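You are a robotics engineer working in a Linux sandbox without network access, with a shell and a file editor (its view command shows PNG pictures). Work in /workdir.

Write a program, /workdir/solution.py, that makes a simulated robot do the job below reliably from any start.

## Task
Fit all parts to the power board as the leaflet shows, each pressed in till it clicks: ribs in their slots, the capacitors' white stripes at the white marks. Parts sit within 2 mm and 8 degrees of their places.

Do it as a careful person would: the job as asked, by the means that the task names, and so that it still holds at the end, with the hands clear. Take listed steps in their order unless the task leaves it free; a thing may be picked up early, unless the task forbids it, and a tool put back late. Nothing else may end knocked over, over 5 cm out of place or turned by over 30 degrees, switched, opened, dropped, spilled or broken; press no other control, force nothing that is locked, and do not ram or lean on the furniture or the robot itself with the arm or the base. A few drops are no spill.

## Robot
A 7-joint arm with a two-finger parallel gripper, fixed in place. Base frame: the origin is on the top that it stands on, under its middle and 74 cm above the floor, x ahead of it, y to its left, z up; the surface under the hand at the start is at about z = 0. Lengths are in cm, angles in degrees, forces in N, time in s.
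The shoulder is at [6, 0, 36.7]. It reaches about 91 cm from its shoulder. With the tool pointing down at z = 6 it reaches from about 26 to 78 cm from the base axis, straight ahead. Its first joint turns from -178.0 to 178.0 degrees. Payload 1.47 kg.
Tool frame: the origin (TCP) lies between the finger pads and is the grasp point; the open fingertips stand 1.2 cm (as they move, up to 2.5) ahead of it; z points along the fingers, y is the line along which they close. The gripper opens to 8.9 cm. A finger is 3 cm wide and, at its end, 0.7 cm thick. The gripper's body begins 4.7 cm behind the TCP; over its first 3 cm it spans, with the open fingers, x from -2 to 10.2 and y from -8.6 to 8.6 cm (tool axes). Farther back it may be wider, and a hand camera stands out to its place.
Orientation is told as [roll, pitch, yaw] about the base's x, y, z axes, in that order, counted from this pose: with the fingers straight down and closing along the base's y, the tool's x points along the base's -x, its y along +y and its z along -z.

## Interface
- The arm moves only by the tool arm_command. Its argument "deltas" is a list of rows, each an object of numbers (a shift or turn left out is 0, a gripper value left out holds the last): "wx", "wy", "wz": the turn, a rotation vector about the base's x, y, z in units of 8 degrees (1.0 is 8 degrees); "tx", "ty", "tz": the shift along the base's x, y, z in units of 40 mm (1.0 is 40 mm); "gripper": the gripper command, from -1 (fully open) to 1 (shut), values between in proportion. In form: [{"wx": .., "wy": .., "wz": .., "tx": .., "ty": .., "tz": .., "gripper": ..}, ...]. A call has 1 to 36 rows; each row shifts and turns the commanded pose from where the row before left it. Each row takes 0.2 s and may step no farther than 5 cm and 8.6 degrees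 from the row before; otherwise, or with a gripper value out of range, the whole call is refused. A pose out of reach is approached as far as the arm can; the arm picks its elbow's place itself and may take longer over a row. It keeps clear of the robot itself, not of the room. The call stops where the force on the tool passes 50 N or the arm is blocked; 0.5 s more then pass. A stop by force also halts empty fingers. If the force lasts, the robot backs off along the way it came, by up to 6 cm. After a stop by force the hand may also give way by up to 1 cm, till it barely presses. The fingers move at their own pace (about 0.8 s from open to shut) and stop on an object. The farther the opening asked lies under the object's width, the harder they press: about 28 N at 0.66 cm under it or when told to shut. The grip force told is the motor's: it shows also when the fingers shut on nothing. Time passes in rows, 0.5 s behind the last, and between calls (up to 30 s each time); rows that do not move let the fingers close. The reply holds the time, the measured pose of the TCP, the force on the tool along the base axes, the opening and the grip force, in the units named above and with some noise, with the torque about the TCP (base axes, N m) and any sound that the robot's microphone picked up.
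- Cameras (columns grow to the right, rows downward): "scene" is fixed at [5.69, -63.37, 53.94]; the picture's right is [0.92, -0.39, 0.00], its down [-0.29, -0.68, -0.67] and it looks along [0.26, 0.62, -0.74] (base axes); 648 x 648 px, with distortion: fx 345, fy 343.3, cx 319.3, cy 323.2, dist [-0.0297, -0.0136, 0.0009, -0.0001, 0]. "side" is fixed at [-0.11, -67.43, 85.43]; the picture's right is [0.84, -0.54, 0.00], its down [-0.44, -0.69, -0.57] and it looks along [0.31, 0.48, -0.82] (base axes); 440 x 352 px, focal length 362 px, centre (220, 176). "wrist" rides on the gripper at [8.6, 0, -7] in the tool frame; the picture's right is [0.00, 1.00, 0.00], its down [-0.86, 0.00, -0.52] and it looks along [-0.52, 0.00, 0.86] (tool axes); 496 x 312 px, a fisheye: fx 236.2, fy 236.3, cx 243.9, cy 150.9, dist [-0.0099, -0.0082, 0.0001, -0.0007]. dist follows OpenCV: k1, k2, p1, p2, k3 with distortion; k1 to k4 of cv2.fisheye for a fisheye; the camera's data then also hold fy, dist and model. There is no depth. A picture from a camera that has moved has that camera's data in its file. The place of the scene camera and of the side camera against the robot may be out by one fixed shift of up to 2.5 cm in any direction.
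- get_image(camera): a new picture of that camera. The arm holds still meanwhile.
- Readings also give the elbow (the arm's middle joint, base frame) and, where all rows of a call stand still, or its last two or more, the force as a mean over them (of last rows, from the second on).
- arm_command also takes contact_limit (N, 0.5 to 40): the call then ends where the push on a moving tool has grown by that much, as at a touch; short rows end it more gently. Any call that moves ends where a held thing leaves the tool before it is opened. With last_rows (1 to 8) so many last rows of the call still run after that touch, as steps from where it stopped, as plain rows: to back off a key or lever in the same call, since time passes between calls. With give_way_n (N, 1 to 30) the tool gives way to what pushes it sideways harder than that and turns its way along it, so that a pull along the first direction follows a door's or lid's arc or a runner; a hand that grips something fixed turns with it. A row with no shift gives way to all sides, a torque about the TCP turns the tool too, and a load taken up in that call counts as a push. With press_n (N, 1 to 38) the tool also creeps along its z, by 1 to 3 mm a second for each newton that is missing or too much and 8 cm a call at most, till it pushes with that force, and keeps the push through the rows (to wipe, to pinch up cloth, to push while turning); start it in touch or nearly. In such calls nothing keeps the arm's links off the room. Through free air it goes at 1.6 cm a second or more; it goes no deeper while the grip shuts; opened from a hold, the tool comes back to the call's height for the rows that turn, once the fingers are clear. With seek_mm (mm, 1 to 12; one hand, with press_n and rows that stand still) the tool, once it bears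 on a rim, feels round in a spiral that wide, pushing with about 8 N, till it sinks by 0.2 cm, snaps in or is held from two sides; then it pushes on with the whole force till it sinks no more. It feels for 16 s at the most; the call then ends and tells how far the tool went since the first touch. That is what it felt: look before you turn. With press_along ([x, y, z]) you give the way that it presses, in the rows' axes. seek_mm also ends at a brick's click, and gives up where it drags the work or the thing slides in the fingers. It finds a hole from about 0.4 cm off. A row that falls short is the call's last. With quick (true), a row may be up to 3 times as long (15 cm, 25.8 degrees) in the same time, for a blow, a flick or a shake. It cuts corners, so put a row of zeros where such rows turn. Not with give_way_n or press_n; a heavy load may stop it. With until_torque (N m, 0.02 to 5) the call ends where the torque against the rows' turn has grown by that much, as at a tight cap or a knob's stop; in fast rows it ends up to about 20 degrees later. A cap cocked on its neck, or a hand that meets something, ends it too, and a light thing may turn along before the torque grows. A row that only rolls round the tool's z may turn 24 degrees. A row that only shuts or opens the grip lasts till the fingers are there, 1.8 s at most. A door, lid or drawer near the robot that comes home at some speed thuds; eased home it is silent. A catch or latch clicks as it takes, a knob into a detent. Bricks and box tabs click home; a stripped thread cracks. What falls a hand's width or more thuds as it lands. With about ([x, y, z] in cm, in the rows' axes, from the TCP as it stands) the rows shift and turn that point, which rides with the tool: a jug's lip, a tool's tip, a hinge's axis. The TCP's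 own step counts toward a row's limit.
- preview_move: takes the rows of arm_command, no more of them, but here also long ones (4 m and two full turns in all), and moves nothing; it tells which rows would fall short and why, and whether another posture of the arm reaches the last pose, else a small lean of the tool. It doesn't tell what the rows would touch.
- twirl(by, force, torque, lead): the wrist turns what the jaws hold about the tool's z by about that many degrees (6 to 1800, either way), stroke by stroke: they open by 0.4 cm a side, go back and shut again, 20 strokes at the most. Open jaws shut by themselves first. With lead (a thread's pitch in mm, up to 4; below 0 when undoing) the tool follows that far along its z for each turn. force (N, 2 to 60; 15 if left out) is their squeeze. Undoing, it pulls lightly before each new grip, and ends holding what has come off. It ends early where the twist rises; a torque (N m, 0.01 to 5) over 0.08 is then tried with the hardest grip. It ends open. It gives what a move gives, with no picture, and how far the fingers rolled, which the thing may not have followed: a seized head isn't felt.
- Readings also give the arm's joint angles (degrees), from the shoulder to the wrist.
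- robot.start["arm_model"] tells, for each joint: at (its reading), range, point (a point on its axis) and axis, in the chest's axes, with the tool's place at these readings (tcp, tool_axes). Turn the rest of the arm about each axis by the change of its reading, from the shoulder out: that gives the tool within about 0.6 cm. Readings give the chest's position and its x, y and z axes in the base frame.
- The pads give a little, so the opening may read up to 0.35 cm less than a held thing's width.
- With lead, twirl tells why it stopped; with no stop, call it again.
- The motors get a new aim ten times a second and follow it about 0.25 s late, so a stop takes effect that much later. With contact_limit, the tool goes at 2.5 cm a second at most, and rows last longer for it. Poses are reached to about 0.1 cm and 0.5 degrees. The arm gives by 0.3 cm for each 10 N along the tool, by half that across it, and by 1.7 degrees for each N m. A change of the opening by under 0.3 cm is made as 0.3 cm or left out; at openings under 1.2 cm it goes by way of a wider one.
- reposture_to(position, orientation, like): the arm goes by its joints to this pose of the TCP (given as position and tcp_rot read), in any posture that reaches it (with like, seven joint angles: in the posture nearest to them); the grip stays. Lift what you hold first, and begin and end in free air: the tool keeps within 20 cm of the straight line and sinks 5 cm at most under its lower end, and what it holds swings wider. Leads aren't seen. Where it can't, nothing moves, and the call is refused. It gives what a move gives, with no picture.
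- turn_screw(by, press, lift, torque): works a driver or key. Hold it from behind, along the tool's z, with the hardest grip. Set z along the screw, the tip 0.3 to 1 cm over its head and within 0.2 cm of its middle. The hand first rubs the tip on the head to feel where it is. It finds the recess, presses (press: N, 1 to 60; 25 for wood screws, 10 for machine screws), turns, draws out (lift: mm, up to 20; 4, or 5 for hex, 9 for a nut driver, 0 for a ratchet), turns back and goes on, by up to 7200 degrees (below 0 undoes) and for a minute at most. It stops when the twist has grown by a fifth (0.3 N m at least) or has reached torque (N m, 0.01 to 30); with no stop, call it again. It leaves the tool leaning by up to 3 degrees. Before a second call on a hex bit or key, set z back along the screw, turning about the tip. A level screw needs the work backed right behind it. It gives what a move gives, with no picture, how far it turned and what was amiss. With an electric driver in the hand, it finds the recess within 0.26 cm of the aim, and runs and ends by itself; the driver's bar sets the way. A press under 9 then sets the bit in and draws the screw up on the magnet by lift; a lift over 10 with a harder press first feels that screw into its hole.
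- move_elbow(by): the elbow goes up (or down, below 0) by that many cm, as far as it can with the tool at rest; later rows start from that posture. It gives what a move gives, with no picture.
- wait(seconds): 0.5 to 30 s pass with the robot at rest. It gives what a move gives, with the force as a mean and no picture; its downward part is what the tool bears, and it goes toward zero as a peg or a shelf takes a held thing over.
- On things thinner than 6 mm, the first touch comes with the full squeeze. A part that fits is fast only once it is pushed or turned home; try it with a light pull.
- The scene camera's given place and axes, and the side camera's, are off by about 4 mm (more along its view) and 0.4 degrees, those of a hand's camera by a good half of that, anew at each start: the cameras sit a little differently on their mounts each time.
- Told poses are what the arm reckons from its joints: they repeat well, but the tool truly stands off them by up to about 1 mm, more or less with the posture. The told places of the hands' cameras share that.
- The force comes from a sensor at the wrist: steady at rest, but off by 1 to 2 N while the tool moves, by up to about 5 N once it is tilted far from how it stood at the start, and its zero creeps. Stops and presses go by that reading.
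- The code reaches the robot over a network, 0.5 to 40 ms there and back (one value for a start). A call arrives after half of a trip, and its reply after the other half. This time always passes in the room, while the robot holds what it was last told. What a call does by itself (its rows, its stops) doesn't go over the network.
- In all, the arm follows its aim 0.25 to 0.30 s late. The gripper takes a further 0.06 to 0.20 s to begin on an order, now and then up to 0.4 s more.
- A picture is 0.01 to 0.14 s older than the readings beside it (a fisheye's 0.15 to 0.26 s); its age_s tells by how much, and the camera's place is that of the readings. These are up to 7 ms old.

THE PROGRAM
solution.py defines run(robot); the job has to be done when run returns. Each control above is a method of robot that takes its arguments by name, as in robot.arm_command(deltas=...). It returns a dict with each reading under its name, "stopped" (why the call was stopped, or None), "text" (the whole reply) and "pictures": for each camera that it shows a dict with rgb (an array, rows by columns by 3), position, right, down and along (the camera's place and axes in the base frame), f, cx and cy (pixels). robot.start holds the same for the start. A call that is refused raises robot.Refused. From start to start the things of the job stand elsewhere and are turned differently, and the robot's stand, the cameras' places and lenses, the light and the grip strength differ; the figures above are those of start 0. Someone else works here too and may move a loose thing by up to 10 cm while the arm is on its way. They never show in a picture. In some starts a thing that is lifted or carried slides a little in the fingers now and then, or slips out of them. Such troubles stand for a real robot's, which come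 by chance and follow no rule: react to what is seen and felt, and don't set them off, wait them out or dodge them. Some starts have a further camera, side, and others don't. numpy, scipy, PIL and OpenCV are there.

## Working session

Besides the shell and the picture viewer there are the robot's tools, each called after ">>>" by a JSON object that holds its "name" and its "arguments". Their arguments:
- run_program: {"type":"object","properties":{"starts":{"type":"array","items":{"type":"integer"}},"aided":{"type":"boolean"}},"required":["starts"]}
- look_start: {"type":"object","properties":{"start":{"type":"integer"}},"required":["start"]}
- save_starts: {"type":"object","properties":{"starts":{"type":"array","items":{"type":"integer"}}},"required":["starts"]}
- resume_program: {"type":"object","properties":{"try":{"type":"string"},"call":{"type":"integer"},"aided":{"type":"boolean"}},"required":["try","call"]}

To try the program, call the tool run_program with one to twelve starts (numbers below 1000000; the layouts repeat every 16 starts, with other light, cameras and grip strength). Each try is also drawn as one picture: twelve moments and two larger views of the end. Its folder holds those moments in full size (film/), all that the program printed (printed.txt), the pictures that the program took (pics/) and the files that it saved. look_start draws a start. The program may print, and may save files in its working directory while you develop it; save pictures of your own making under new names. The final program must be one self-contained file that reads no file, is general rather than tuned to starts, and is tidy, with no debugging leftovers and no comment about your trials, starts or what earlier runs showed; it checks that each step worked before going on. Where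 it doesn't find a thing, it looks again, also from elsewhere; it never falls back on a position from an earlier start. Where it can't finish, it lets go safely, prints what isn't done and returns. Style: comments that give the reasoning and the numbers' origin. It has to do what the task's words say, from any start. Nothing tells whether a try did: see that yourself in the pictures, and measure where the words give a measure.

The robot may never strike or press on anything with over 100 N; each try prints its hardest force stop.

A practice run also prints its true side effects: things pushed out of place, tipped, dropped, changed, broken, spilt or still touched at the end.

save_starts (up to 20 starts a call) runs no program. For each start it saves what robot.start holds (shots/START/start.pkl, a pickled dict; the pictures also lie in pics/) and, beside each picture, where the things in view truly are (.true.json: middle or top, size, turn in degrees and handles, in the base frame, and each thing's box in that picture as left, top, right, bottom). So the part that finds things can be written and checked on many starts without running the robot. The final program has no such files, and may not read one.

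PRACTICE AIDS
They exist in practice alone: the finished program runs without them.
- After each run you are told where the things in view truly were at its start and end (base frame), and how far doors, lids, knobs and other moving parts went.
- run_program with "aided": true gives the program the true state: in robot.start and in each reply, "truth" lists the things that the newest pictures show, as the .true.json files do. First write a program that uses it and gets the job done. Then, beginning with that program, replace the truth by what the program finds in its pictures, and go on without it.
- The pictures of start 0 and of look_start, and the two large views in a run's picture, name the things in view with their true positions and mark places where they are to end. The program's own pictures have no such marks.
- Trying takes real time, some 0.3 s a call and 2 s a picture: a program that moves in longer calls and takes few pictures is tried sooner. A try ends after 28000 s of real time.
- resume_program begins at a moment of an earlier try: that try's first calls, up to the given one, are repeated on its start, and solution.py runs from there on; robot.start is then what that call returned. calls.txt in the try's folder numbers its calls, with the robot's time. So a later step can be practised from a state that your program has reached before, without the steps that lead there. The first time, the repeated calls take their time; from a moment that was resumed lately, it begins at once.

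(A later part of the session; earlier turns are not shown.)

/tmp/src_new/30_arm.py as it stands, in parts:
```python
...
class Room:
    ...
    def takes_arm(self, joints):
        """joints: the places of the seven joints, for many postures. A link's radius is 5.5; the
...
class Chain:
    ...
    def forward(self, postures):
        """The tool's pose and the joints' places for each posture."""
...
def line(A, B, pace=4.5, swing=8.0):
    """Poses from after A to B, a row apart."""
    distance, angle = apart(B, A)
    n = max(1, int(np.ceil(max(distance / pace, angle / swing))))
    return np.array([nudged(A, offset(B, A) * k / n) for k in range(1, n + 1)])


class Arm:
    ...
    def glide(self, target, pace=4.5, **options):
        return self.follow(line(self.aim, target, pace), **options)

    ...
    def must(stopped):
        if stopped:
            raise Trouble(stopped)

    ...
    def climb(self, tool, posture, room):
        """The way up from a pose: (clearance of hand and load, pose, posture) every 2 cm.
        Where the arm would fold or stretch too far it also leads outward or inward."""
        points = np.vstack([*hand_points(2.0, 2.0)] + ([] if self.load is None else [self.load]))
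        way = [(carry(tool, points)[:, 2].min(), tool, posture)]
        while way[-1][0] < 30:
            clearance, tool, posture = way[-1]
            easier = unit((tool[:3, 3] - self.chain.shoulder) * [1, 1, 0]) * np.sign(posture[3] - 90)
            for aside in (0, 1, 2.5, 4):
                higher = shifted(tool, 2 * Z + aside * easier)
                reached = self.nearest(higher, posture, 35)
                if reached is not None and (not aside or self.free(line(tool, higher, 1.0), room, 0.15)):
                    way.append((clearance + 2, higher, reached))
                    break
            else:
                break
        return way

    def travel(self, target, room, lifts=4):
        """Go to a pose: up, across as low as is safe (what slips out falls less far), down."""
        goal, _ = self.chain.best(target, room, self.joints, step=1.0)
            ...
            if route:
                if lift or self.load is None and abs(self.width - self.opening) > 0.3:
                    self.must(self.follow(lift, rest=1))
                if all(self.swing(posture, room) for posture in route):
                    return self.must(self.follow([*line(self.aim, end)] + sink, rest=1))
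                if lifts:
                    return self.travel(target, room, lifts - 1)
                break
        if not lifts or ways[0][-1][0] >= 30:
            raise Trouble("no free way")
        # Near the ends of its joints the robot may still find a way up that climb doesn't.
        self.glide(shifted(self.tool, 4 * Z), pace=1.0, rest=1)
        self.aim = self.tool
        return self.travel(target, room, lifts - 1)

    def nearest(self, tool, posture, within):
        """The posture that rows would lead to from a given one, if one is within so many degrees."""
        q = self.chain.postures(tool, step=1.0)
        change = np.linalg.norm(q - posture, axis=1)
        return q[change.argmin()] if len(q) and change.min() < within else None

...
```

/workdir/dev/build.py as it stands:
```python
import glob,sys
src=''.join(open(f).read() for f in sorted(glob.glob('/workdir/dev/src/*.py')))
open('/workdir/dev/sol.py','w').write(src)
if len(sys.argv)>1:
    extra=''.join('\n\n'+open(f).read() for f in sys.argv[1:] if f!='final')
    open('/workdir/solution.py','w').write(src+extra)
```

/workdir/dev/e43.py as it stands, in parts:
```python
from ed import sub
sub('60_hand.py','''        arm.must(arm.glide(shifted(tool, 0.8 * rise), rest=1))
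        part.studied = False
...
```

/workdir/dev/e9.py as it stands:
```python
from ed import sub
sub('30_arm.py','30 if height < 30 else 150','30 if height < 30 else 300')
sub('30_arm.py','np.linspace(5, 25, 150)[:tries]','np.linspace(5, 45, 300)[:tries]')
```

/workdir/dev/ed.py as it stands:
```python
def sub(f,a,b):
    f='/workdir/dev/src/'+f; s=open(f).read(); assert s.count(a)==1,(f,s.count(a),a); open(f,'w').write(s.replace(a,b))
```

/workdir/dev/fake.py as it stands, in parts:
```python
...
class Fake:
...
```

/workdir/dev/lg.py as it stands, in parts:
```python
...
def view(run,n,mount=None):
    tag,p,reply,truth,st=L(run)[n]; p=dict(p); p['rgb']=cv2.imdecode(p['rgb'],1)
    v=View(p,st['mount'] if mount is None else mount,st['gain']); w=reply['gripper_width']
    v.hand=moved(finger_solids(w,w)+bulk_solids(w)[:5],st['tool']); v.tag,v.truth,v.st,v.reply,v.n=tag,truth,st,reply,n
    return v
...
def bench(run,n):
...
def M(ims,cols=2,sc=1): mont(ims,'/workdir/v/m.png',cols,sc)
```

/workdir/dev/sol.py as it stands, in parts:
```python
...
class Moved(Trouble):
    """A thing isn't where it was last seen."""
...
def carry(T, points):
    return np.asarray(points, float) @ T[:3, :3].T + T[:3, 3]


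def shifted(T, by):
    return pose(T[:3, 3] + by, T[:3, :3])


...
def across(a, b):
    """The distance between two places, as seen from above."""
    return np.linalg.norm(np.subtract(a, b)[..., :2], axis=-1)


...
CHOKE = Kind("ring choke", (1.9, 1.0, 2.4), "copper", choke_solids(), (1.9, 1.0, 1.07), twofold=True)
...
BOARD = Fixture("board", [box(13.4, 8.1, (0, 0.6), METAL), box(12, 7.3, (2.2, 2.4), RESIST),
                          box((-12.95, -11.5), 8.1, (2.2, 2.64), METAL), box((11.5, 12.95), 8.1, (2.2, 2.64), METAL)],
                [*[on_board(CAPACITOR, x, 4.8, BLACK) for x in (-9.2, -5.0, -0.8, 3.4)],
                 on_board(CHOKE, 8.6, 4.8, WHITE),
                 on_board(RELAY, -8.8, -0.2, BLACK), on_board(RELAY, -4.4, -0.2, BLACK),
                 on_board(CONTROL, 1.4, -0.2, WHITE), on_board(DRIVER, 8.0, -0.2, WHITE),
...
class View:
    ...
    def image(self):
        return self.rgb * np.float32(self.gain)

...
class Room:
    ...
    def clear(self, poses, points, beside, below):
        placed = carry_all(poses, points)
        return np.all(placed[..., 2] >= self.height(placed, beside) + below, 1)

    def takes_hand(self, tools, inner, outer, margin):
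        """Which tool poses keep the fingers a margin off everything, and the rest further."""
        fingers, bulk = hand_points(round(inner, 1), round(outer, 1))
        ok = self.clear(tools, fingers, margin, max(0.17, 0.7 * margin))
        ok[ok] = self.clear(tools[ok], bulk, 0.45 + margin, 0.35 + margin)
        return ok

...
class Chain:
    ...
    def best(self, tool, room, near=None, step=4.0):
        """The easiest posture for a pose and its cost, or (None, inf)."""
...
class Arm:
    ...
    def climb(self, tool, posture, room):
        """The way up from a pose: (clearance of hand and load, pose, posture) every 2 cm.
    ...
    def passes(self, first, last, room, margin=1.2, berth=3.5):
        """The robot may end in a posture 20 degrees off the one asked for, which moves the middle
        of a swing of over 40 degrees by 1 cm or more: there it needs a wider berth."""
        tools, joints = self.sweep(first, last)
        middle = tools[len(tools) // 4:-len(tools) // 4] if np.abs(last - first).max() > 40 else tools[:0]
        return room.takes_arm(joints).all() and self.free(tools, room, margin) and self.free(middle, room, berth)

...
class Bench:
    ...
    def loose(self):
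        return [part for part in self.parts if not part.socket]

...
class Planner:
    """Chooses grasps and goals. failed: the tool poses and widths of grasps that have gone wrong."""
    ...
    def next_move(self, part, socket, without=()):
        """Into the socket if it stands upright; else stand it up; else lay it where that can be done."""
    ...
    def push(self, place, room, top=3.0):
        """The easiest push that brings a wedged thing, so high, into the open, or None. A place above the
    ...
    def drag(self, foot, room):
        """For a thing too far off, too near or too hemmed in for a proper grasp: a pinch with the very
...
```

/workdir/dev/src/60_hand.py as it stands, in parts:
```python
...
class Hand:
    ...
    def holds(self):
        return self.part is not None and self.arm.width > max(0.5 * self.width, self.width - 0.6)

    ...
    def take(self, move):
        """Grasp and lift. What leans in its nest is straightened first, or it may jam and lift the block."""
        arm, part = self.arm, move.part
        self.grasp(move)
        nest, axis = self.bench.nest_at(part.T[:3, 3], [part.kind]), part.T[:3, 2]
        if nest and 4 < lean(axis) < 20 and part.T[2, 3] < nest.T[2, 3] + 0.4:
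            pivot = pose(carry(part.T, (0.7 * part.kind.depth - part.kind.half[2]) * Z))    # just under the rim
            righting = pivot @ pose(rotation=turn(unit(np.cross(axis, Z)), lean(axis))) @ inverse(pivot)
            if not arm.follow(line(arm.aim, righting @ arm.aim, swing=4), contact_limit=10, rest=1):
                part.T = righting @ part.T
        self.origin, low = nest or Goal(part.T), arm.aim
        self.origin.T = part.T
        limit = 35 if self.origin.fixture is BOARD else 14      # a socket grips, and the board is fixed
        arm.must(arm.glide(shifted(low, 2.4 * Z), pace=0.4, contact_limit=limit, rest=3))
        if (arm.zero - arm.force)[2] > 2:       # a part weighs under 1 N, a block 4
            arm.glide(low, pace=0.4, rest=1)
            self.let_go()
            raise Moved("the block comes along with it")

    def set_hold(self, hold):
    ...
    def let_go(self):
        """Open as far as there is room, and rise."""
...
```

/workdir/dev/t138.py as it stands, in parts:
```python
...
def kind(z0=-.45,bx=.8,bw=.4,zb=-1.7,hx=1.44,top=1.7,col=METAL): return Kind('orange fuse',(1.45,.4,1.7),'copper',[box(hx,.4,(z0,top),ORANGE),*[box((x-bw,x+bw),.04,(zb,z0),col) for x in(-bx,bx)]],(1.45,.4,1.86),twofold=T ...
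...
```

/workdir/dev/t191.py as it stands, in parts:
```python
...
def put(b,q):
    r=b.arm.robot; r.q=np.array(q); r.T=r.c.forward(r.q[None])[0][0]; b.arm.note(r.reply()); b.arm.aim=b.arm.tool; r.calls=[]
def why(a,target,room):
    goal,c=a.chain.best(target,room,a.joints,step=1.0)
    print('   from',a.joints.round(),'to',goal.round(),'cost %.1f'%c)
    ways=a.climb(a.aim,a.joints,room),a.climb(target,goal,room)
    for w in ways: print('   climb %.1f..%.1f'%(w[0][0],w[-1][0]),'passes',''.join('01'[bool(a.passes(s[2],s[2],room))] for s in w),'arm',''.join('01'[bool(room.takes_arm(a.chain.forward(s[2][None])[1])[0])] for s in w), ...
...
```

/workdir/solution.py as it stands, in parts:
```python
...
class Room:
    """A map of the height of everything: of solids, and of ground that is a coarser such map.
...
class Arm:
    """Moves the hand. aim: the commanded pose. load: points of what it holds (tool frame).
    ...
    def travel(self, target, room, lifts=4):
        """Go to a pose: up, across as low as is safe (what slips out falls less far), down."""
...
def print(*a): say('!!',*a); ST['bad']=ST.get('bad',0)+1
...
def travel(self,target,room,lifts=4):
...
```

>>> {"name": "run_program", "arguments": {"starts": [140,145], "aided": true}}

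```text
start 140: the program ran to its end; ended at 898 s after 534 calls; force stops 0; side effects: none; picture: runs/039_start140/film.png
truly, at the start (base frame, cm): capacitor middle [15.1, 56.3, 1.5], turned 73.0 degrees; capacitor middle [23.6, 45.2, 1.5], turned 41.0 degrees; capacitor middle [22.8, 37.6, 2.1], turned 49.0 degrees; capacitor middle [14.1, 30.2, 3.4], turned -20.0 degrees; ring choke middle [25.8, 14.8, 0.9], turned -171.0 degrees; relay middle [34.4, 21.2, 1.3], turned -179.0 degrees; relay middle [23.9, 31.2, 1.7], turned -21.0 degrees; control card middle [64.6, 32.5, 3.2], turned 4.0 degrees; driver card middle [58.2, 32.1, 3.2], turned 4.0 degrees; orange fuse middle [58.5, 27.6, 2.6], turned 4.0 degrees; orange fuse middle [65.2, 24.1, 2.6], turned 4.0 degrees; yellow fuse middle [64.9, 28.1, 2.6], turned 4.0 degrees; orange fuse middle [58.8, 23.6, 2.6], turned 4.0 degrees; short terminal block middle [57.0, 15.6, 1.4], turned 175.0 degrees; long terminal block middle [72.8, 27.0, 0.8], turned 105.0 degrees; kitting block middle [15.2, 32.8, 1.3], turned 0.0 degrees
truly, at the end (base frame, cm): capacitor middle [34.0, 38.9, 4.9], turned 0.0 degrees; capacitor middle [42.4, 38.8, 4.9], turned -2.0 degrees; capacitor middle [38.2, 38.9, 4.9], turned 0.0 degrees; capacitor middle [29.8, 38.8, 4.9], turned 0.0 degrees; ring choke middle [25.8, 14.8, 0.9], turned -171.0 degrees; relay middle [34.4, 21.2, 1.3], turned -179.0 degrees; relay middle [23.9, 31.2, 1.7], turned -21.0 degrees; control card middle [64.6, 32.5, 3.2], turned 4.0 degrees; driver card middle [58.2, 32.1, 3.2], turned 4.0 degrees; orange fuse middle [58.5, 27.6, 2.6], turned 4.0 degrees; orange fuse middle [65.2, 24.1, 2.6], turned 4.0 degrees; yellow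 fuse middle [64.9, 28.1, 2.6], turned 4.0 degrees; orange fuse middle [58.8, 23.6, 2.6], turned 4.0 degrees; short terminal block middle [57.0, 15.6, 1.4], turned 175.0 degrees; long terminal block middle [72.8, 27.0, 0.8], turned 105.0 degrees; power board leaflet middle [46.4, 55.0, 13.3], turned 2.0 degrees
END fitted 4 troubles 7 sim 898 real 676

start 145: the program ran to its end; ended at 684 s after 425 calls; force stops 0; side effects: none; picture: runs/039_start145/film.png
truly, at the start (base frame, cm): capacitor middle [54.4, -17.1, 1.5], turned -5.0 degrees; capacitor middle [48.6, 0.7, 1.5], turned -70.0 degrees; capacitor middle [42.7, -18.3, 1.5], turned 123.0 degrees; capacitor middle [46.9, 5.3, 1.5], turned 160.0 degrees; ring choke middle [30.1, 5.1, 1.4], turned -157.0 degrees; relay middle [23.6, -5.3, 1.3], turned -45.0 degrees; relay middle [56.5, -6.0, 1.3], turned 100.0 degrees; control card middle [12.1, -47.9, 3.2], turned -112.0 degrees; driver card middle [14.6, -42.0, 3.2], turned -112.0 degrees; orange fuse middle [10.5, -40.3, 2.6], turned -112.0 degrees; orange fuse middle [4.3, -44.7, 2.6], turned -112.0 degrees; yellow fuse middle [8.0, -46.2, 2.6], turned -112.0 degrees; orange fuse middle [6.8, -38.8, 2.6], turned -112.0 degrees; short terminal block middle [10.9, -15.2, 0.8], turned 11.0 degrees; long terminal block middle [27.6, -34.6, 1.1], turned -131.0 degrees; power board leaflet middle [41.8, -40.4, 13.3], turned -135.0 degrees
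truly, at the end (base frame, cm): capacitor middle [25.8, -29.2, 4.9], turned -133.0 degrees; capacitor middle [34.7, -20.3, 4.9], turned -136.0 degrees; capacitor middle [28.8, -26.2, 5.0], turned -135.0 degrees; capacitor middle [31.7, -23.2, 4.9], turned -134.0 degrees; ring choke middle [30.1, 5.1, 1.4], turned -157.0 degrees; relay middle [23.6, -5.3, 1.3], turned -45.0 degrees; relay middle [56.5, -6.0, 1.3], turned 100.0 degrees; control card middle [12.1, -47.9, 3.2], turned -112.0 degrees; driver card middle [14.6, -42.0, 3.2], turned -112.0 degrees; orange fuse middle [10.5, -40.3, 2.6], turned -112.0 degrees; orange fuse middle [4.3, -44.7, 2.6], turned -112.0 degrees; yellow fuse middle [8.0, -46.2, 2.6], turned -112.0 degrees; orange fuse middle [6.8, -38.8, 2.6], turned -112.0 degrees; short terminal block middle [10.9, -15.2, 0.8], turned 11.0 degrees; long terminal block middle [27.6, -34.6, 1.1], turned -131.0 degrees; power board leaflet middle [41.8, -40.4, 13.3], turned -135.0 degrees
END fitted 4 troubles 1 sim 684 real 490
```

```bash
cd /workdir; cp final_038.py solution.py; cd dev; for s in 140 145; do echo == $s; grep "NOWAY\|!!\|TAKE" ../runs/039_start$s/log.txt | cut -c1-170 | head -24; done; ls ../runs/039_start140
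cat > t192.py <<'E'
from t191 import *
import zlib
def load(f):
    (q,aim,op,w,ld),tgt,z=pickle.load(open(f,'rb'))
    room=Room([]); room.maps={0:np.frombuffer(zlib.decompress(z),np.float32).reshape(room.maps[0].shape).copy()}
    a=Arm(Fake(0,q)); a.opening,a.width,a.load=op,w,ld; a.robot.w=w
    return a,tgt,room
if __name__=='__main__':
  for f in sys.argv[1:]:
    a,tgt,room=load(f); print(f); why(a,tgt,room); t0=time.time()
    try: a.travel(tgt,room); print('ok',a.robot.calls)
    except Trouble as t: print(t,a.robot.calls)
    print('%.1fs'%(time.time()-t0))
E
python3 t192.py $(ls ../runs/039_start140/noway*.pkl | head -3)
```

```text
== 140
 131 TAKE capacitor at [14. 30.  3.] cost 2.6 w 2.9 mg 0.60 lean 0->0 board FINAL
 131    NOWAY 1 joints [  92.    8.  -30.  149. -141.  -13.  -54.] at [14. 30. 12.] to [14. 30. 10.] lifts 4 pic 19
 131 !! capacitor: no free way
 168 TAKE capacitor at [14. 30.  3.] cost 2.6 w 2.9 mg 0.60 lean 0->0 board FINAL
 168    NOWAY 2 joints [  91.    8.  -28.  149. -142.  -13.  -53.] at [14. 30. 12.] to [14. 30. 10.] lifts 4 pic 23
 168 !! capacitor: no free way
 203 TAKE capacitor at [14. 30.  3.] cost 2.6 w 2.9 mg 0.60 lean 0->0 board FINAL
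 203    NOWAY 3 joints [  93.    8.  -31.  149. -140.  -13.  -55.] at [14. 30. 12.] to [14. 30. 10.] lifts 4 pic 27
 203 !! capacitor: no free way
 235 TAKE capacitor at [14. 30.  3.] cost 2.7 w 2.9 mg 0.60 lean 1->0 board FINAL
 235    NOWAY 4 joints [  92.    8.  -29.  148. -141.  -13.  -54.] at [14. 30. 12.] to [14. 30. 10.] lifts 4 pic 31
 235 !! capacitor: no free way
 266 TAKE capacitor at [14. 30.  3.] cost 2.7 w 2.9 mg 0.60 lean 1->0 board FINAL
 266    NOWAY 5 joints [  91.    8.  -28.  149. -141.  -13.  -54.] at [14. 30. 12.] to [14. 30. 10.] lifts 4 pic 35
 266 !! capacitor: no free way
 298 TAKE capacitor at [14. 30.  3.] cost 2.8 w 2.9 mg 0.60 lean 1->0 board FINAL
 298    NOWAY 6 joints [  95.    8.  -33.  149. -139.  -13.  -56.] at [14. 30. 12.] to [14. 30. 10.] lifts 4 pic 39
 298 !! capacitor: no free way
 330 TAKE capacitor at [14. 30.  3.] cost 2.8 w 2.9 mg 0.60 lean 1->0 board FINAL
 433 TAKE capacitor at [15. 56.  2.] cost 8.1 w 2.9 mg 0.40 lean 45->45 ring nests up
 501 TAKE capacitor at [19. 39.  3.] cost 1.4 w 2.9 mg 0.60 lean 0->0 board FINAL
 564 TAKE capacitor at [23. 38.  2.] cost 13.2 w 4.6 mg 0.40 lean 14->0 table[46. 18.] lying
 610 TAKE capacitor at [46. 17.  2.] cost 8.0 w 2.9 mg 0.40 lean 45->45 ring nests up
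 673 TAKE capacitor at [19. 39.  3.] cost 1.1 w 2.9 mg 0.60 lean 0->0 board FINAL
== 145
 126 TAKE capacitor at [49.  1.  1.] cost 9.1 w 2.9 mg 0.25 lean 45->45 ring nests up
 194 TAKE capacitor at [46. -4.  3.] cost 2.2 w 2.9 mg 0.60 lean 0->0 board FINAL
 247 TAKE capacitor at [47.  5.  2.] cost 8.4 w 2.9 mg 0.60 lean 45->45 ring nests up
 303 TAKE capacitor at [46. -4.  3.] cost 2.4 w 2.9 mg 0.60 lean 0->0 board FINAL
 414 TAKE capacitor at [ 43. -18.   2.] cost 12.4 w 2.9 mg 0.25 lean 0->0 table[ 50. -10.] lying
 454 TAKE capacitor at [ 50. -10.   2.] cost 8.2 w 2.9 mg 0.60 lean 30->60 ring nests up
 521 TAKE capacitor at [46. -4.  3.] cost 2.2 w 2.9 mg 0.60 lean 0->0 board FINAL
 568 TAKE capacitor at [ 55. -17.   1.] cost 12.5 w 2.9 mg 0.25 lean 62->30 ring nests up
 630 TAKE capacitor at [46. -4.  3.] cost 2.1 w 2.9 mg 0.60 lean 0->0 board FINAL
 681 !! Stopped: stop on purpose
 684 !! Not fitted: ring choke, relay, relay, control card, driver card, yellow fuse, orange fuse, orange fuse, orange fuse, short terminal block, long terminal block
calls.txt
film
film.png
log.pkl
log.txt
noway1.pkl
noway2.pkl
noway3.pkl
noway4.pkl
noway5.pkl
noway6.pkl
pics
printed.txt
solution.py
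table.pkl
../runs/039_start140/noway1.pkl
   from [  92.    8.  -30.  149. -141.  -13.  -54.] to [ 24.  42.  66. 137. 117. -43. -37.] cost 5.7
   climb 9.4..31.4 passes 111111000000 arm 111111000000 [ 162.   37. -118.  127. -134.  -67.  -55.] [15. 33. 34.]
   climb 7.1..31.1 passes 0111111111111 arm 1111111111111 [ -1.  42. 108. 121. 140. -78. -53.] [14. 30. 34.]
ok ['rows4', 'swing', 'swing', 'swing', 'rows6']
0.3s
../runs/039_start140/noway2.pkl
   from [  91.    8.  -28.  149. -142.  -13.  -53.] to [ 24.  42.  66. 137. 117. -43.  -7.] cost 5.7
   climb 9.4..31.4 passes 111111000000 arm 111111000000 [ 162.   37. -118.  127. -134.  -66.  -55.] [15. 33. 34.]
   climb 7.2..31.2 passes 0111111111111 arm 1111111111111 [ -1.  42. 108. 121. 140. -78. -23.] [14. 30. 34.]
ok ['rows4', 'swing', 'swing', 'swing', 'rows6']
0.3s
../runs/039_start140/noway3.pkl
   from [  93.    8.  -31.  149. -140.  -13.  -55.] to [ 24.  42.  66. 138. 117. -43. -67.] cost 5.7
   climb 9.4..31.4 passes 111111000000 arm 111111000000 [ 163.   36. -118.  127. -134.  -66.  -54.] [15. 33. 34.]
   climb 7.1..31.1 passes 0111111111111 arm 1111111111111 [ -1.  42. 109. 121. 140. -78. -83.] [14. 30. 34.]
ok ['rows4', 'swing', 'swing', 'swing', 'rows6']
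0.3s
```

```bash
cd /workdir/dev; cat > t193.py <<'E'
from t192 import *
for f in sys.argv[1:]:
    o=''
    for seed in range(8):
        a,tgt,room=load(f); a.dice=np.random.default_rng(seed)
        try: a.travel(tgt,room); o+='+'
        except Trouble as t: o+='-'
    print(f[-24:],o)
E
python3 t193.py ../runs/039_start140/noway[1-4].pkl; cat t151.py | head -40
```

```text
/039_start140/noway1.pkl +--+-++-
/039_start140/noway2.pkl +--+-++-
/039_start140/noway3.pkl +--+--+-
/039_start140/noway4.pkl -----+--
"travel between logged poses on the fake robot"
from lg import *
import lg,sys,time,glob,os
runs=sorted(os.path.basename(r) for r in glob.glob('/workdir/runs/028_*'))+['030_start113','030_start114']
for run in runs[int(sys.argv[1])::2]:
    lg._c.clear(); Lg=L(run); bad=[]; T=0; t0=time.time(); cnt=0; drop=[]
    for n in range(17,len(Lg)-1,2):
        st=Lg[n+1][4]
        if Lg[n][4]['held']: continue
        b=bench(run,n); a=b.arm; r=a.robot; w=Lg[n+1][2]['gripper_width']
        if st['held']:
            k=KN[st['held']]; p=min(b.loose(),key=lambda p:np.linalg.norm(p.T[:3,3]-a.tool[:3,3])); b.parts.remove(p); a.load=carry(st['hold'],k.points); a.width=r.w=w
        a.opening=w; cnt+=1
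        try: a.travel(st['tool'],b.room()); T+=r.t
        except Trouble as e: bad.append('%d %s %s'%(n,Lg[n+1][0].split('/')[-1][:6],str(e)[:6]))
    print(run,cnt,'sim %.0f real %.0f'%(T,time.time()-t0),bad,flush=True)
```

```bash
cd /workdir/dev; cat > t194.py <<'E'
"collect random pairs of logged poses for which travel fails"
from t191 import *
import zlib
runs=['037_start%d'%s for s in range(127,139)]+['034_start%d'%s for s in range(123,127)]
out=[]
for run in runs[int(sys.argv[1])::2]:
    lg._c.clear(); Lg=L(run); rng=np.random.default_rng(1); t0=time.time(); cnt=0; bad=[]
    free=[n for n in range(17,len(Lg)) if not Lg[n][4]['held']]
    for i in rng.choice(free,14,replace=False):
        b=bench(run,i); a=b.arm; room=b.room(); q=a.joints.copy(); w=a.width
        for j in rng.choice(free,10,replace=False):
            tgt=Lg[j][4]['tool']; op=Lg[j][2]['gripper_width']
            if not room.takes_hand(tgt[None],min(op,w),max(op,w),0.3)[0]: continue
            a.robot.w=w; put(b,q); a.opening=op; a.dice=np.random.default_rng(int(j)); cnt+=1
            try: a.travel(tgt,room)
            except Trouble as e:
                if 'free' in str(e):
                    bad.append((int(i),int(j))); f='/workdir/dev/hard/%s_%d_%d.pkl'%(run[-3:],i,j)
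                    pickle.dump(((q,None,op,w,None),tgt,zlib.compress(room.maps[0].tobytes())),open(f,'wb'))
    print(run,cnt,'real %.0f'%(time.time()-t0),bad,flush=True)
E
mkdir -p hard; (timeout 560 python3 t194.py 0 > a.txt 2>&1 & timeout 560 python3 t194.py 1 > b.txt 2>&1; wait); grep -hv "fake:" a.txt b.txt | cut -c1-200
```

```text
037_start127 136 real 10 []
037_start129 138 real 17 []
037_start131 138 real 8 [(46, 109), (109, 122)]
037_start133 139 real 18 [(23, 73)]
037_start135 138 real 10 []
037_start137 135 real 12 [(123, 121)]
034_start123 135 real 11 []
034_start125 137 real 14 []
037_start128 136 real 14 []
037_start130 135 real 15 []
037_start132 139 real 11 []
037_start134 139 real 16 []
037_start136 140 real 6 []
037_start138 138 real 13 [(54, 111), (60, 111)]
034_start124 137 real 12 []
034_start126 139 real 7 []
```

```bash
cd /workdir/dev; cp ../runs/039_start140/noway[1-6].pkl hard/; sed -i 's/rng.choice(free,14,replace=False)/rng.choice(free,min(70,len(free)),replace=False)/' t194.py; (timeout 560 python3 t194.py 0 > a.txt 2>&1 & timeout 560 python3 t194.py 1 > b.txt 2>&1; wait); grep -hv "fake:" a.txt b.txt | cut -c1-200; ls hard | wc -l
```

```text
037_start127 674 real 49 []
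037_start129 682 real 84 [(31, 99)]
037_start131 691 real 39 [(115, 78), (95, 110), (95, 115)]
037_start133 689 real 90 [(46, 73)]
037_start135 694 real 52 []
037_start137 675 real 58 [(111, 123)]
034_start123 684 real 37 []
034_start125 687 real 64 []
037_start128 692 real 59 []
037_start130 682 real 59 []
037_start132 694 real 43 []
037_start134 696 real 69 [(140, 134)]
037_start136 699 real 32 []
037_start138 698 real 55 [(79, 111), (127, 111), (106, 20), (106, 26), (106, 22), (106, 139), (106, 42), (106, 153), (106, 121), (111, 103), (111, 72), (111, 90), (111, 84), (111, 98), (111, 66), (111
034_start124 698 real 56 [(24, 51), (96, 24)]
034_start126 692 real 27 []
39
```

```bash
cd /workdir/dev; cat > t195.py <<'E'
from t192 import *
for f in sorted(glob.glob('hard/*.pkl')):
    a,tgt,room=load(f); goal,c=a.chain.best(tgt,room,a.joints,step=1.0)
    ways=a.climb(a.aim,a.joints,room),a.climb(tgt,goal,room); q=a.joints.round(); o=''
    ps=[''.join('01'[bool(a.passes(s[2],s[2],room))] for s in w) for w in ways]
    t0=time.time()
    for seed in range(3):
        a,tgt,room=load(f); a.dice=np.random.default_rng(seed+10)
        try: a.travel(tgt,room); o+='+'
        except Trouble as t: o+='-'
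    print(f[5:-4].ljust(12),o,'%.1f'%((time.time()-t0)/3),' '.join('%d'%x for x in q),'>',' '.join('%d'%x for x in goal),ps[0],ps[1],flush=True)
E
python3 t195.py | grep -v fake:
```

```text
124_24_51    +++ 0.2 91 8 -29 149 -141 -13 -54 > -39 60 49 106 -10 60 -123 111111000000 11111111111111
124_96_24    --- 0.2 -79 90 59 131 -42 30 -85 > 92 7 -30 149 -139 -13 -56 111111111111111 111111000000
129_31_99    +++ 0.3 -90 70 56 142 -50 17 -67 > -8 69 -56 145 48 22 75 11111111111111 111111111111111
131_109_122  --- 0.2 94 26 -55 148 -128 -28 -7 > -15 33 55 152 -48 21 105 1111111000000 111111111111111
131_115_78   --- 0.2 78 19 -53 153 -135 -21 -107 > -5 68 52 140 -29 1 -77 1111111000000 111111111111111
131_46_109   --- 0.2 8 67 57 112 -19 53 -108 > 87 22 -47 146 -135 -25 1 11111111111111 1111111000000
131_95_110   +-- 0.2 14 62 52 112 -10 49 -114 > 90 36 -60 142 -118 -40 69 111111111111111 1111111111110
131_95_115   --- 0.2 14 62 52 112 -10 49 -114 > 73 17 -48 152 -139 -20 -102 111111111111111 1111111000000
133_23_73    +++ 0.3 26 62 -3 61 -14 52 -107 > -47 12 -76 144 -139 -44 -136 111111111111 111111111
133_46_73    +++ 0.3 34 67 -6 44 4 84 -10 > -47 12 -76 144 -139 -44 -136 111111111111 111111111
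134_140_134  +-+ 0.4 -137 33 38 130 -53 18 -156 > 17 85 -48 141 58 4 66 1111111111111 111111111111111
137_111_123  --- 0.2 -42 17 54 153 -40 22 -35 > 73 21 -31 147 -139 -18 -16 1111111111111 11111110000000
137_123_121  --- 0.1 16 26 50 151 122 -22 98 > 89 17 -32 152 20 26 -22 11111111111111 111100000000000
138_106_121  -++ 0.2 -30 23 -3 131 33 21 97 > 30 11 -16 139 -5 -31 7 1111111111100 1
138_106_139  --- 0.2 -30 23 -3 131 33 21 97 > -77 45 65 142 128 -45 70 1111111111100 11111111111
138_106_153  --- 0.2 -30 23 -3 131 33 21 97 > -32 23 38 148 139 -34 -10 1111111111100 11111111111
138_106_20   --- 0.1 -30 23 -3 131 33 21 97 > 70 79 -55 90 -12 24 105 1111111111100 11111111111111
138_106_22   --- 0.1 -30 23 -3 131 33 21 97 > 7 46 6 84 13 49 83 1111111111100 111111111111
138_106_26   --- 0.2 -30 23 -3 131 33 21 97 > 1 43 16 99 -14 28 -19 1111111111100 1111111111111
138_106_42   --- 0.1 -30 23 -3 131 33 21 97 > 20 63 -7 62 -3 42 40 1111111111100 1111111111111
138_111_103  --- 0.2 -56 23 19 131 13 26 89 > 9 47 4 83 -24 46 -91 111111111110 111111111111
138_111_142  --- 0.2 -56 23 19 131 13 26 89 > -43 19 44 148 139 -22 -23 111111111110 1111111111111
138_111_66   -++ 0.2 -56 23 19 131 13 26 89 > 38 38 0 112 18 16 141 111111111110 11111111111111
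138_111_72   --- 0.1 -56 23 19 131 13 26 89 > 13 64 3 48 1 81 15 111111111110 111111111111
138_111_84   --- 0.2 -56 23 19 131 13 26 89 > -29 74 59 120 -25 39 -96 111111111110 111111111111111
138_111_90   -++ 0.2 -56 23 19 131 13 26 89 > 25 21 4 134 -44 18 -89 111111111110 1111111111111
138_111_98   --- 0.2 -56 23 19 131 13 26 89 > -6 31 23 117 -20 34 -104 111111111110 111111111111
138_127_111  --- 0.3 41 31 4 125 -38 22 -81 > -30 21 -5 129 31 29 76 111111111111111 111111111110
138_24_106   --- 0.2 7 43 15 101 -36 31 -113 > -25 23 -7 130 37 22 94 1111111111111 1111111111100
138_29_111   --- 0.2 12 51 5 80 -25 48 -88 > -30 21 -5 129 31 29 76 1111111111111 111111111110
138_54_111   --- 0.2 30 59 -1 62 -16 60 -82 > -30 21 -5 129 31 29 76 111111111111 111111111110
138_60_111   --- 0.2 -10 20 20 129 -40 33 -77 > -30 21 -5 129 31 29 76 11111111111 111111111110
138_79_111   --- 0.3 28 38 8 112 -29 34 -67 > -30 21 -5 129 31 29 76 111111111111111 111111111110
noway1       +-- 0.2 92 8 -30 149 -141 -13 -54 > 24 41 65 137 117 -42 -37 111111000000 0111111111111
noway2       +-- 0.2 91 8 -28 149 -142 -13 -53 > 23 42 66 137 116 -43 -7 111111000000 0111111111111
noway3       +-+ 0.2 93 8 -31 149 -140 -13 -55 > 23 41 66 137 116 -42 -67 111111000000 0111111111111
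noway4       ++- 0.3 92 8 -29 148 -141 -13 -54 > 24 41 65 137 117 -42 22 111111000000 1111111111111
noway5       --+ 0.3 91 8 -28 149 -141 -13 -54 > 22 44 68 137 115 -44 -96 111111000000 1111111111111
noway6       ++- 0.3 95 8 -33 149 -139 -13 -56 > 25 40 64 136 118 -42 52 111111000000 1111111111111
```

```bash
cd /workdir/dev; cat > e45.py <<'E'
from ed import sub
sub('30_arm.py','''        """The way up from a pose: (clearance of hand and load, pose, posture) every 2 cm.
        Where the arm would fold or stretch too far it also leads outward or inward."""''','''        """The way up from a pose, as far as the arm stays clear: (clearance of hand and load, pose, posture)
        every 2 cm. Where the arm would fold or stretch too far it also leads outward or inward."""''')
sub('30_arm.py','''                if reached is not None and (not aside or self.free(line(tool, higher, 1.0), room, 0.15)):
''','''                clear = reached is not None and room.takes_arm(self.chain.forward(reached[None])[1])[0]
                if clear and (not aside or self.free(line(tool, higher, 1.0), room, 0.15)):
''')
sub('30_arm.py','''        if not lifts or ways[0][-1][0] >= 30:
''','''        _, top, posture = ways[0][-1]
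        if not lifts or self.nearest(shifted(top, 2 * Z), posture, 35) is not None:
''')
sub('60_hand.py','''        arm.must(arm.glide(shifted(low, 2.4 * Z), pace=0.4, contact_limit=limit, rest=3))
        if (arm.zero - arm.force)[2] > 2:       # a part weighs under 1 N, a block 4
            arm.glide(low, pace=0.4, rest=1)
            self.let_go()
            raise Moved("the block comes along with it")
''','''        stopped = arm.glide(shifted(low, 2.4 * Z), pace=0.4, contact_limit=limit, rest=3)
        if self.holds() and (arm.zero - arm.force)[2] > 2:      # a part weighs under 1 N, a block 4
            arm.glide(low, pace=0.4, rest=1)
            self.let_go()
            raise Moved("it's stuck, or its block comes along")
        arm.must(stopped)
''')
E
python3 e45.py; python3 build.py; python3 t195.py | grep -v fake: | cut -c1-120
```

```text
124_24_51    +++ 0.3 91 8 -29 149 -141 -13 -54 > -39 60 49 106 -10 60 -123 1111111 11111111111111
124_96_24    +++ 0.3 -79 90 59 131 -42 30 -85 > 92 7 -30 149 -139 -13 -56 111111111111111 1111111
129_31_99    +++ 0.4 -90 70 56 142 -50 17 -67 > -8 69 -56 145 48 22 75 11111111111111 111111111111111
131_109_122  +++ 0.3 94 26 -55 148 -128 -28 -7 > -15 33 55 152 -48 21 105 1111111111111 111111111111111
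131_115_78   +++ 0.3 78 19 -53 153 -135 -21 -107 > -5 68 52 140 -29 1 -77 1111111111111 111111111111111
131_46_109   +++ 0.3 8 67 57 112 -19 53 -108 > 87 22 -47 146 -135 -25 1 11111111111111 1111111111111
131_95_110   +++ 0.3 14 62 52 112 -10 49 -114 > 90 36 -60 142 -118 -40 69 111111111111111 1111111111111
131_95_115   +++ 0.3 14 62 52 112 -10 49 -114 > 73 17 -48 152 -139 -20 -102 111111111111111 1111111111111
133_23_73    +++ 0.3 26 62 -3 61 -14 52 -107 > -47 12 -76 144 -139 -44 -136 111111111111 111111111
133_46_73    +++ 0.3 34 67 -6 44 4 84 -10 > -47 12 -76 144 -139 -44 -136 111111111111 111111111
134_140_134  +-+ 0.4 -137 33 38 130 -53 18 -156 > 17 85 -48 141 58 4 66 1111111111111 111111111111111
137_111_123  +++ 0.5 -42 17 54 153 -40 22 -35 > 73 21 -31 147 -139 -18 -16 1111111111111 11111111111111
137_123_121  +++ 0.2 16 26 50 151 122 -22 98 > 89 17 -32 152 20 26 -22 11111111111111 111111111111111
138_106_121  -++ 0.2 -30 23 -3 131 33 21 97 > 30 11 -16 139 -5 -31 7 1111111111100 1
138_106_139  --- 0.2 -30 23 -3 131 33 21 97 > -77 45 65 142 128 -45 70 1111111111100 11111111111
138_106_153  --- 0.2 -30 23 -3 131 33 21 97 > -32 23 38 148 139 -34 -10 1111111111100 11111111111
138_106_20   --- 0.2 -30 23 -3 131 33 21 97 > 70 79 -55 90 -12 24 105 1111111111100 11111111111111
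138_106_22   --- 0.2 -30 23 -3 131 33 21 97 > 7 46 6 84 13 49 83 1111111111100 111111111111
138_106_26   --- 0.2 -30 23 -3 131 33 21 97 > 1 43 16 99 -14 28 -19 1111111111100 1111111111111
138_106_42   --- 0.2 -30 23 -3 131 33 21 97 > 20 63 -7 62 -3 42 40 1111111111100 1111111111111
138_111_103  --- 0.2 -56 23 19 131 13 26 89 > 9 47 4 83 -24 46 -91 111111111110 111111111111
138_111_142  --- 0.2 -56 23 19 131 13 26 89 > -43 19 44 148 139 -22 -23 111111111110 1111111111111
138_111_66   -++ 0.2 -56 23 19 131 13 26 89 > 38 38 0 112 18 16 141 111111111110 11111111111111
138_111_72   --- 0.2 -56 23 19 131 13 26 89 > 13 64 3 48 1 81 15 111111111110 111111111111
138_111_84   --- 0.2 -56 23 19 131 13 26 89 > -29 74 59 120 -25 39 -96 111111111110 111111111111111
138_111_90   -++ 0.2 -56 23 19 131 13 26 89 > 25 21 4 134 -44 18 -89 111111111110 1111111111111
138_111_98   --- 0.2 -56 23 19 131 13 26 89 > -6 31 23 117 -20 34 -104 111111111110 111111111111
138_127_111  --- 0.3 41 31 4 125 -38 22 -81 > -30 21 -5 129 31 29 76 111111111111111 111111111110
138_24_106   --- 0.3 7 43 15 101 -36 31 -113 > -25 23 -7 130 37 22 94 1111111111111 1111111111100
138_29_111   --- 0.2 12 51 5 80 -25 48 -88 > -30 21 -5 129 31 29 76 1111111111111 111111111110
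138_54_111   --- 0.3 30 59 -1 62 -16 60 -82 > -30 21 -5 129 31 29 76 111111111111 111111111110
138_60_111   --- 0.3 -10 20 20 129 -40 33 -77 > -30 21 -5 129 31 29 76 11111111111 111111111110
138_79_111   --- 0.3 28 38 8 112 -29 34 -67 > -30 21 -5 129 31 29 76 111111111111111 111111111110
noway1       +++ 0.4 92 8 -30 149 -141 -13 -54 > 24 41 65 137 117 -42 -37 1111111 0111111111111
noway2       +++ 0.4 91 8 -28 149 -142 -13 -53 > 23 42 66 137 116 -43 -7 1111111 0111111111111
noway3       +++ 0.3 93 8 -31 149 -140 -13 -55 > 23 41 66 137 116 -42 -67 1111111 0111111111111
noway4       +++ 0.3 92 8 -29 148 -141 -13 -54 > 24 41 65 137 117 -42 22 1111111 1111111111111
noway5       +++ 0.4 91 8 -28 149 -141 -13 -54 > 22 44 68 137 115 -44 -96 1111111 1111111111111
noway6       +++ 0.3 95 8 -33 149 -139 -13 -56 > 25 40 64 136 118 -42 52 1111111 1111111111111
```

```bash
cd /workdir/dev; cat > e46.py <<'E'
from ed import sub
sub('30_arm.py','''            else:
                break
        return way
''','''            else:
                break
        while len(way) > 1 and not self.passes(way[-1][2], way[-1][2], room):      # no swing could begin there
            way.pop()
        return way
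''')
E
python3 e46.py; python3 build.py; awk 'length>120' src/*.py; python3 t195.py | grep -v fake: | cut -c1-120 | grep -v '+++'; mkdir -p hard0; mv hard/* hard0/;  sed -i 's/default_rng(1)/default_rng(2)/' t194.py; (timeout 500 python3 t194.py 0 > a.txt 2>&1 & timeout 500 python3 t194.py 1 > b.txt 2>&1; wait); grep -hv "fake:" a.txt b.txt | cut -c1-200; ls hard | wc -l
```

```text
134_140_134  +-+ 0.4 -137 33 38 130 -53 18 -156 > 17 85 -48 141 58 4 66 1111111111111 111111111111111
037_start127 671 real 49 []
037_start129 683 real 76 [(60, 99)]
037_start131 689 real 51 []
037_start133 686 real 88 [(50, 73)]
037_start135 683 real 62 []
037_start137 684 real 74 []
034_start123 679 real 56 []
037_start128 691 real 63 []
037_start130 681 real 62 []
037_start132 698 real 57 []
037_start134 691 real 76 [(140, 134)]
037_start136 699 real 35 []
037_start138 697 real 75 []
034_start124 695 real 75 []
034_start126 692 real 44 []
3
```

```bash
cd /workdir/dev; cp -r src src_bak23; for r in 023_start35 025_start51 026_start67 027_start83 033_start19 034_start115 037_start131; do echo "== $r"; grep "ring choke" ../runs/$r/log.txt -A1 | grep "TAKE ring\|!!\|SLIDE" | cut -c1-120 | head -6; done
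cat > t196.py <<'E'
from lg import *
run='037_start131'
for n in (66,67,69,70):
    b=bench(run,n); P=Planner(b)
    ps=[p for p in b.loose() if p.kind is CHOKE]
    print(n,[(p.T[:3,3].round(2),p.T[:3,2].round(2)) for p in ps],[(x.hue,x.place.round(1),round(float(x.strength),2)) for x in b.blobs if x.real and across(x.place,(45,51,0))<14])
    for p in ps:
        place=p.T[:3,3]; room=b.room(without=[p]+[x for x in b.blobs if across(x.place,place)<2.5]); top=carry(p.T,p.kind.points)[:,2].max()
        s=P.push(place*[1,1,0],room,top); print('  move',bool(P.next_move(p,BOARD.sockets[4])),'push',s and (s.first[:3,3].round(1),s.end.round(1)),'drag',bool(P.drag(place*[1,1,0],room)),'top %.2f'%top)
M([view(run,n).image.clip(0,255).astype(np.uint8)[...,::-1] for n in (64,65,66,70)],2)
E
python3 t196.py
```

```text
== 023_start35
 635 TAKE ring choke at [45. 51.  1.] cost 11.6 w 3.8 mg 0.40 lean 8->0 table[ 2. 46.] lying
 665 !! ring choke: the grip is 4.49 wide, not 3.80
 720 !! ring choke: the fingers can't get at it
 762 !! ring choke: the fingers can't get at it
 799 !! ring choke: the fingers can't get at it
 799 TAKE ring choke at [44. 59.  1.] cost 11.3 w 3.8 mg 0.40 lean 20->15 table[ 2. 46.] lying
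== 025_start51
 640 !! ring choke: the fingers can't get at it
 640 TAKE ring choke at [44. 60.  1.] cost 10.9 w 3.8 mg 0.40 lean 6->0 table[12. 46.] lying
 672 TAKE ring choke at [12. 45.  1.] cost 10.0 w 3.4 mg 0.40 lean 50->45 table[12. 46.] up
 712 TAKE ring choke at [12. 46.  2.] cost 0.8 w 1.4 mg 0.60 lean 0->0 board FINAL
== 026_start67
 733 !! ring choke: the fingers can't get at it
 733 SLIDE [45.45 47.22  3.23][ 180.    0. -170.] [43.77 56.77  3.23] 0
 769 !! ring choke: the fingers can't get at it
 769 TAKE ring choke at [44. 60.  1.] cost 11.5 w 3.8 mg 0.60 lean 6->0 table[ 2. 46.] lying
 807 TAKE ring choke at [ 2. 46.  1.] cost 10.2 w 3.4 mg 0.40 lean 49->45 table[12. 46.] up
 842 TAKE ring choke at [12. 46.  2.] cost 0.8 w 1.4 mg 0.60 lean 0->0 board FINAL
== 027_start83
 684 !! ring choke: the fingers can't get at it
 684 SLIDE [45.62 47.28  3.23][ 180.    0. -170.] [43.93 56.83  3.23] 0
 725 TAKE ring choke at [44. 60.  1.] cost 11.5 w 3.8 mg 0.60 lean 5->0 table[12. 46.] lying
 762 TAKE ring choke at [12. 46.  1.] cost 10.2 w 3.4 mg 0.25 lean 50->45 table[12. 46.] up
 801 TAKE ring choke at [12. 46.  2.] cost 0.8 w 1.4 mg 0.60 lean 0->0 board FINAL
== 033_start19
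== 034_start115
 644 !! ring choke: the fingers can't get at it
 644 SLIDE [45.58 47.2   3.23][ 180.    0. -170.] [43.89 56.75  3.23] 0
 679 TAKE ring choke at [44. 60.  1.] cost 12.0 w 3.8 mg 0.40 lean 6->0 table[12. 46.] lying
 719 TAKE ring choke at [12. 46.  1.] cost 10.2 w 3.4 mg 0.25 lean 50->45 table[12. 46.] up
 760 TAKE ring choke at [12. 46.  2.] cost 0.8 w 1.4 mg 0.60 lean 0->0 board FINAL
 797 !! ring choke: stopped in row 3: the force on the tool passed its limit at 60 N (the readings are from after the st
== 037_start131
 589 !! ring choke: the fingers can't get at it
 589 SLIDE [45.63 47.2   3.23][ 180.    0. -170.] [43.95 56.75  3.23] 0
 621 TAKE ring choke at [44. 60.  1.] cost 11.8 w 3.8 mg 0.40 lean 6->0 table[13. 45.] lying
 661 TAKE ring choke at [13. 45.  1.] cost 10.2 w 3.4 mg 0.25 lean 50->45 table[12. 46.] up
 702 TAKE ring choke at [12. 46.  2.] cost 0.8 w 1.4 mg 0.60 lean 0->0 board FINAL
66 [] [('copper', array([44.7, 51.1,  1.6]), 0.65), ('blue', array([46.5, 58.9,  5.8]), 0.13)]
67 [(array([44.86, 51.44,  0.91]), array([-0.4 , -0.91, -0.07]))] [('blue', array([46.5, 58.9,  5.8]), 0.13)]
  move False push None drag False top 2.12
69 [(array([44.86, 51.44,  0.91]), array([-0.4 , -0.91, -0.07]))] [('blue', array([46.5, 58.9,  5.8]), 0.13)]
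  move False push None drag False top 2.12
70 [] [('black', array([43.6, 58.9,  1.5]), 1.0)]
```

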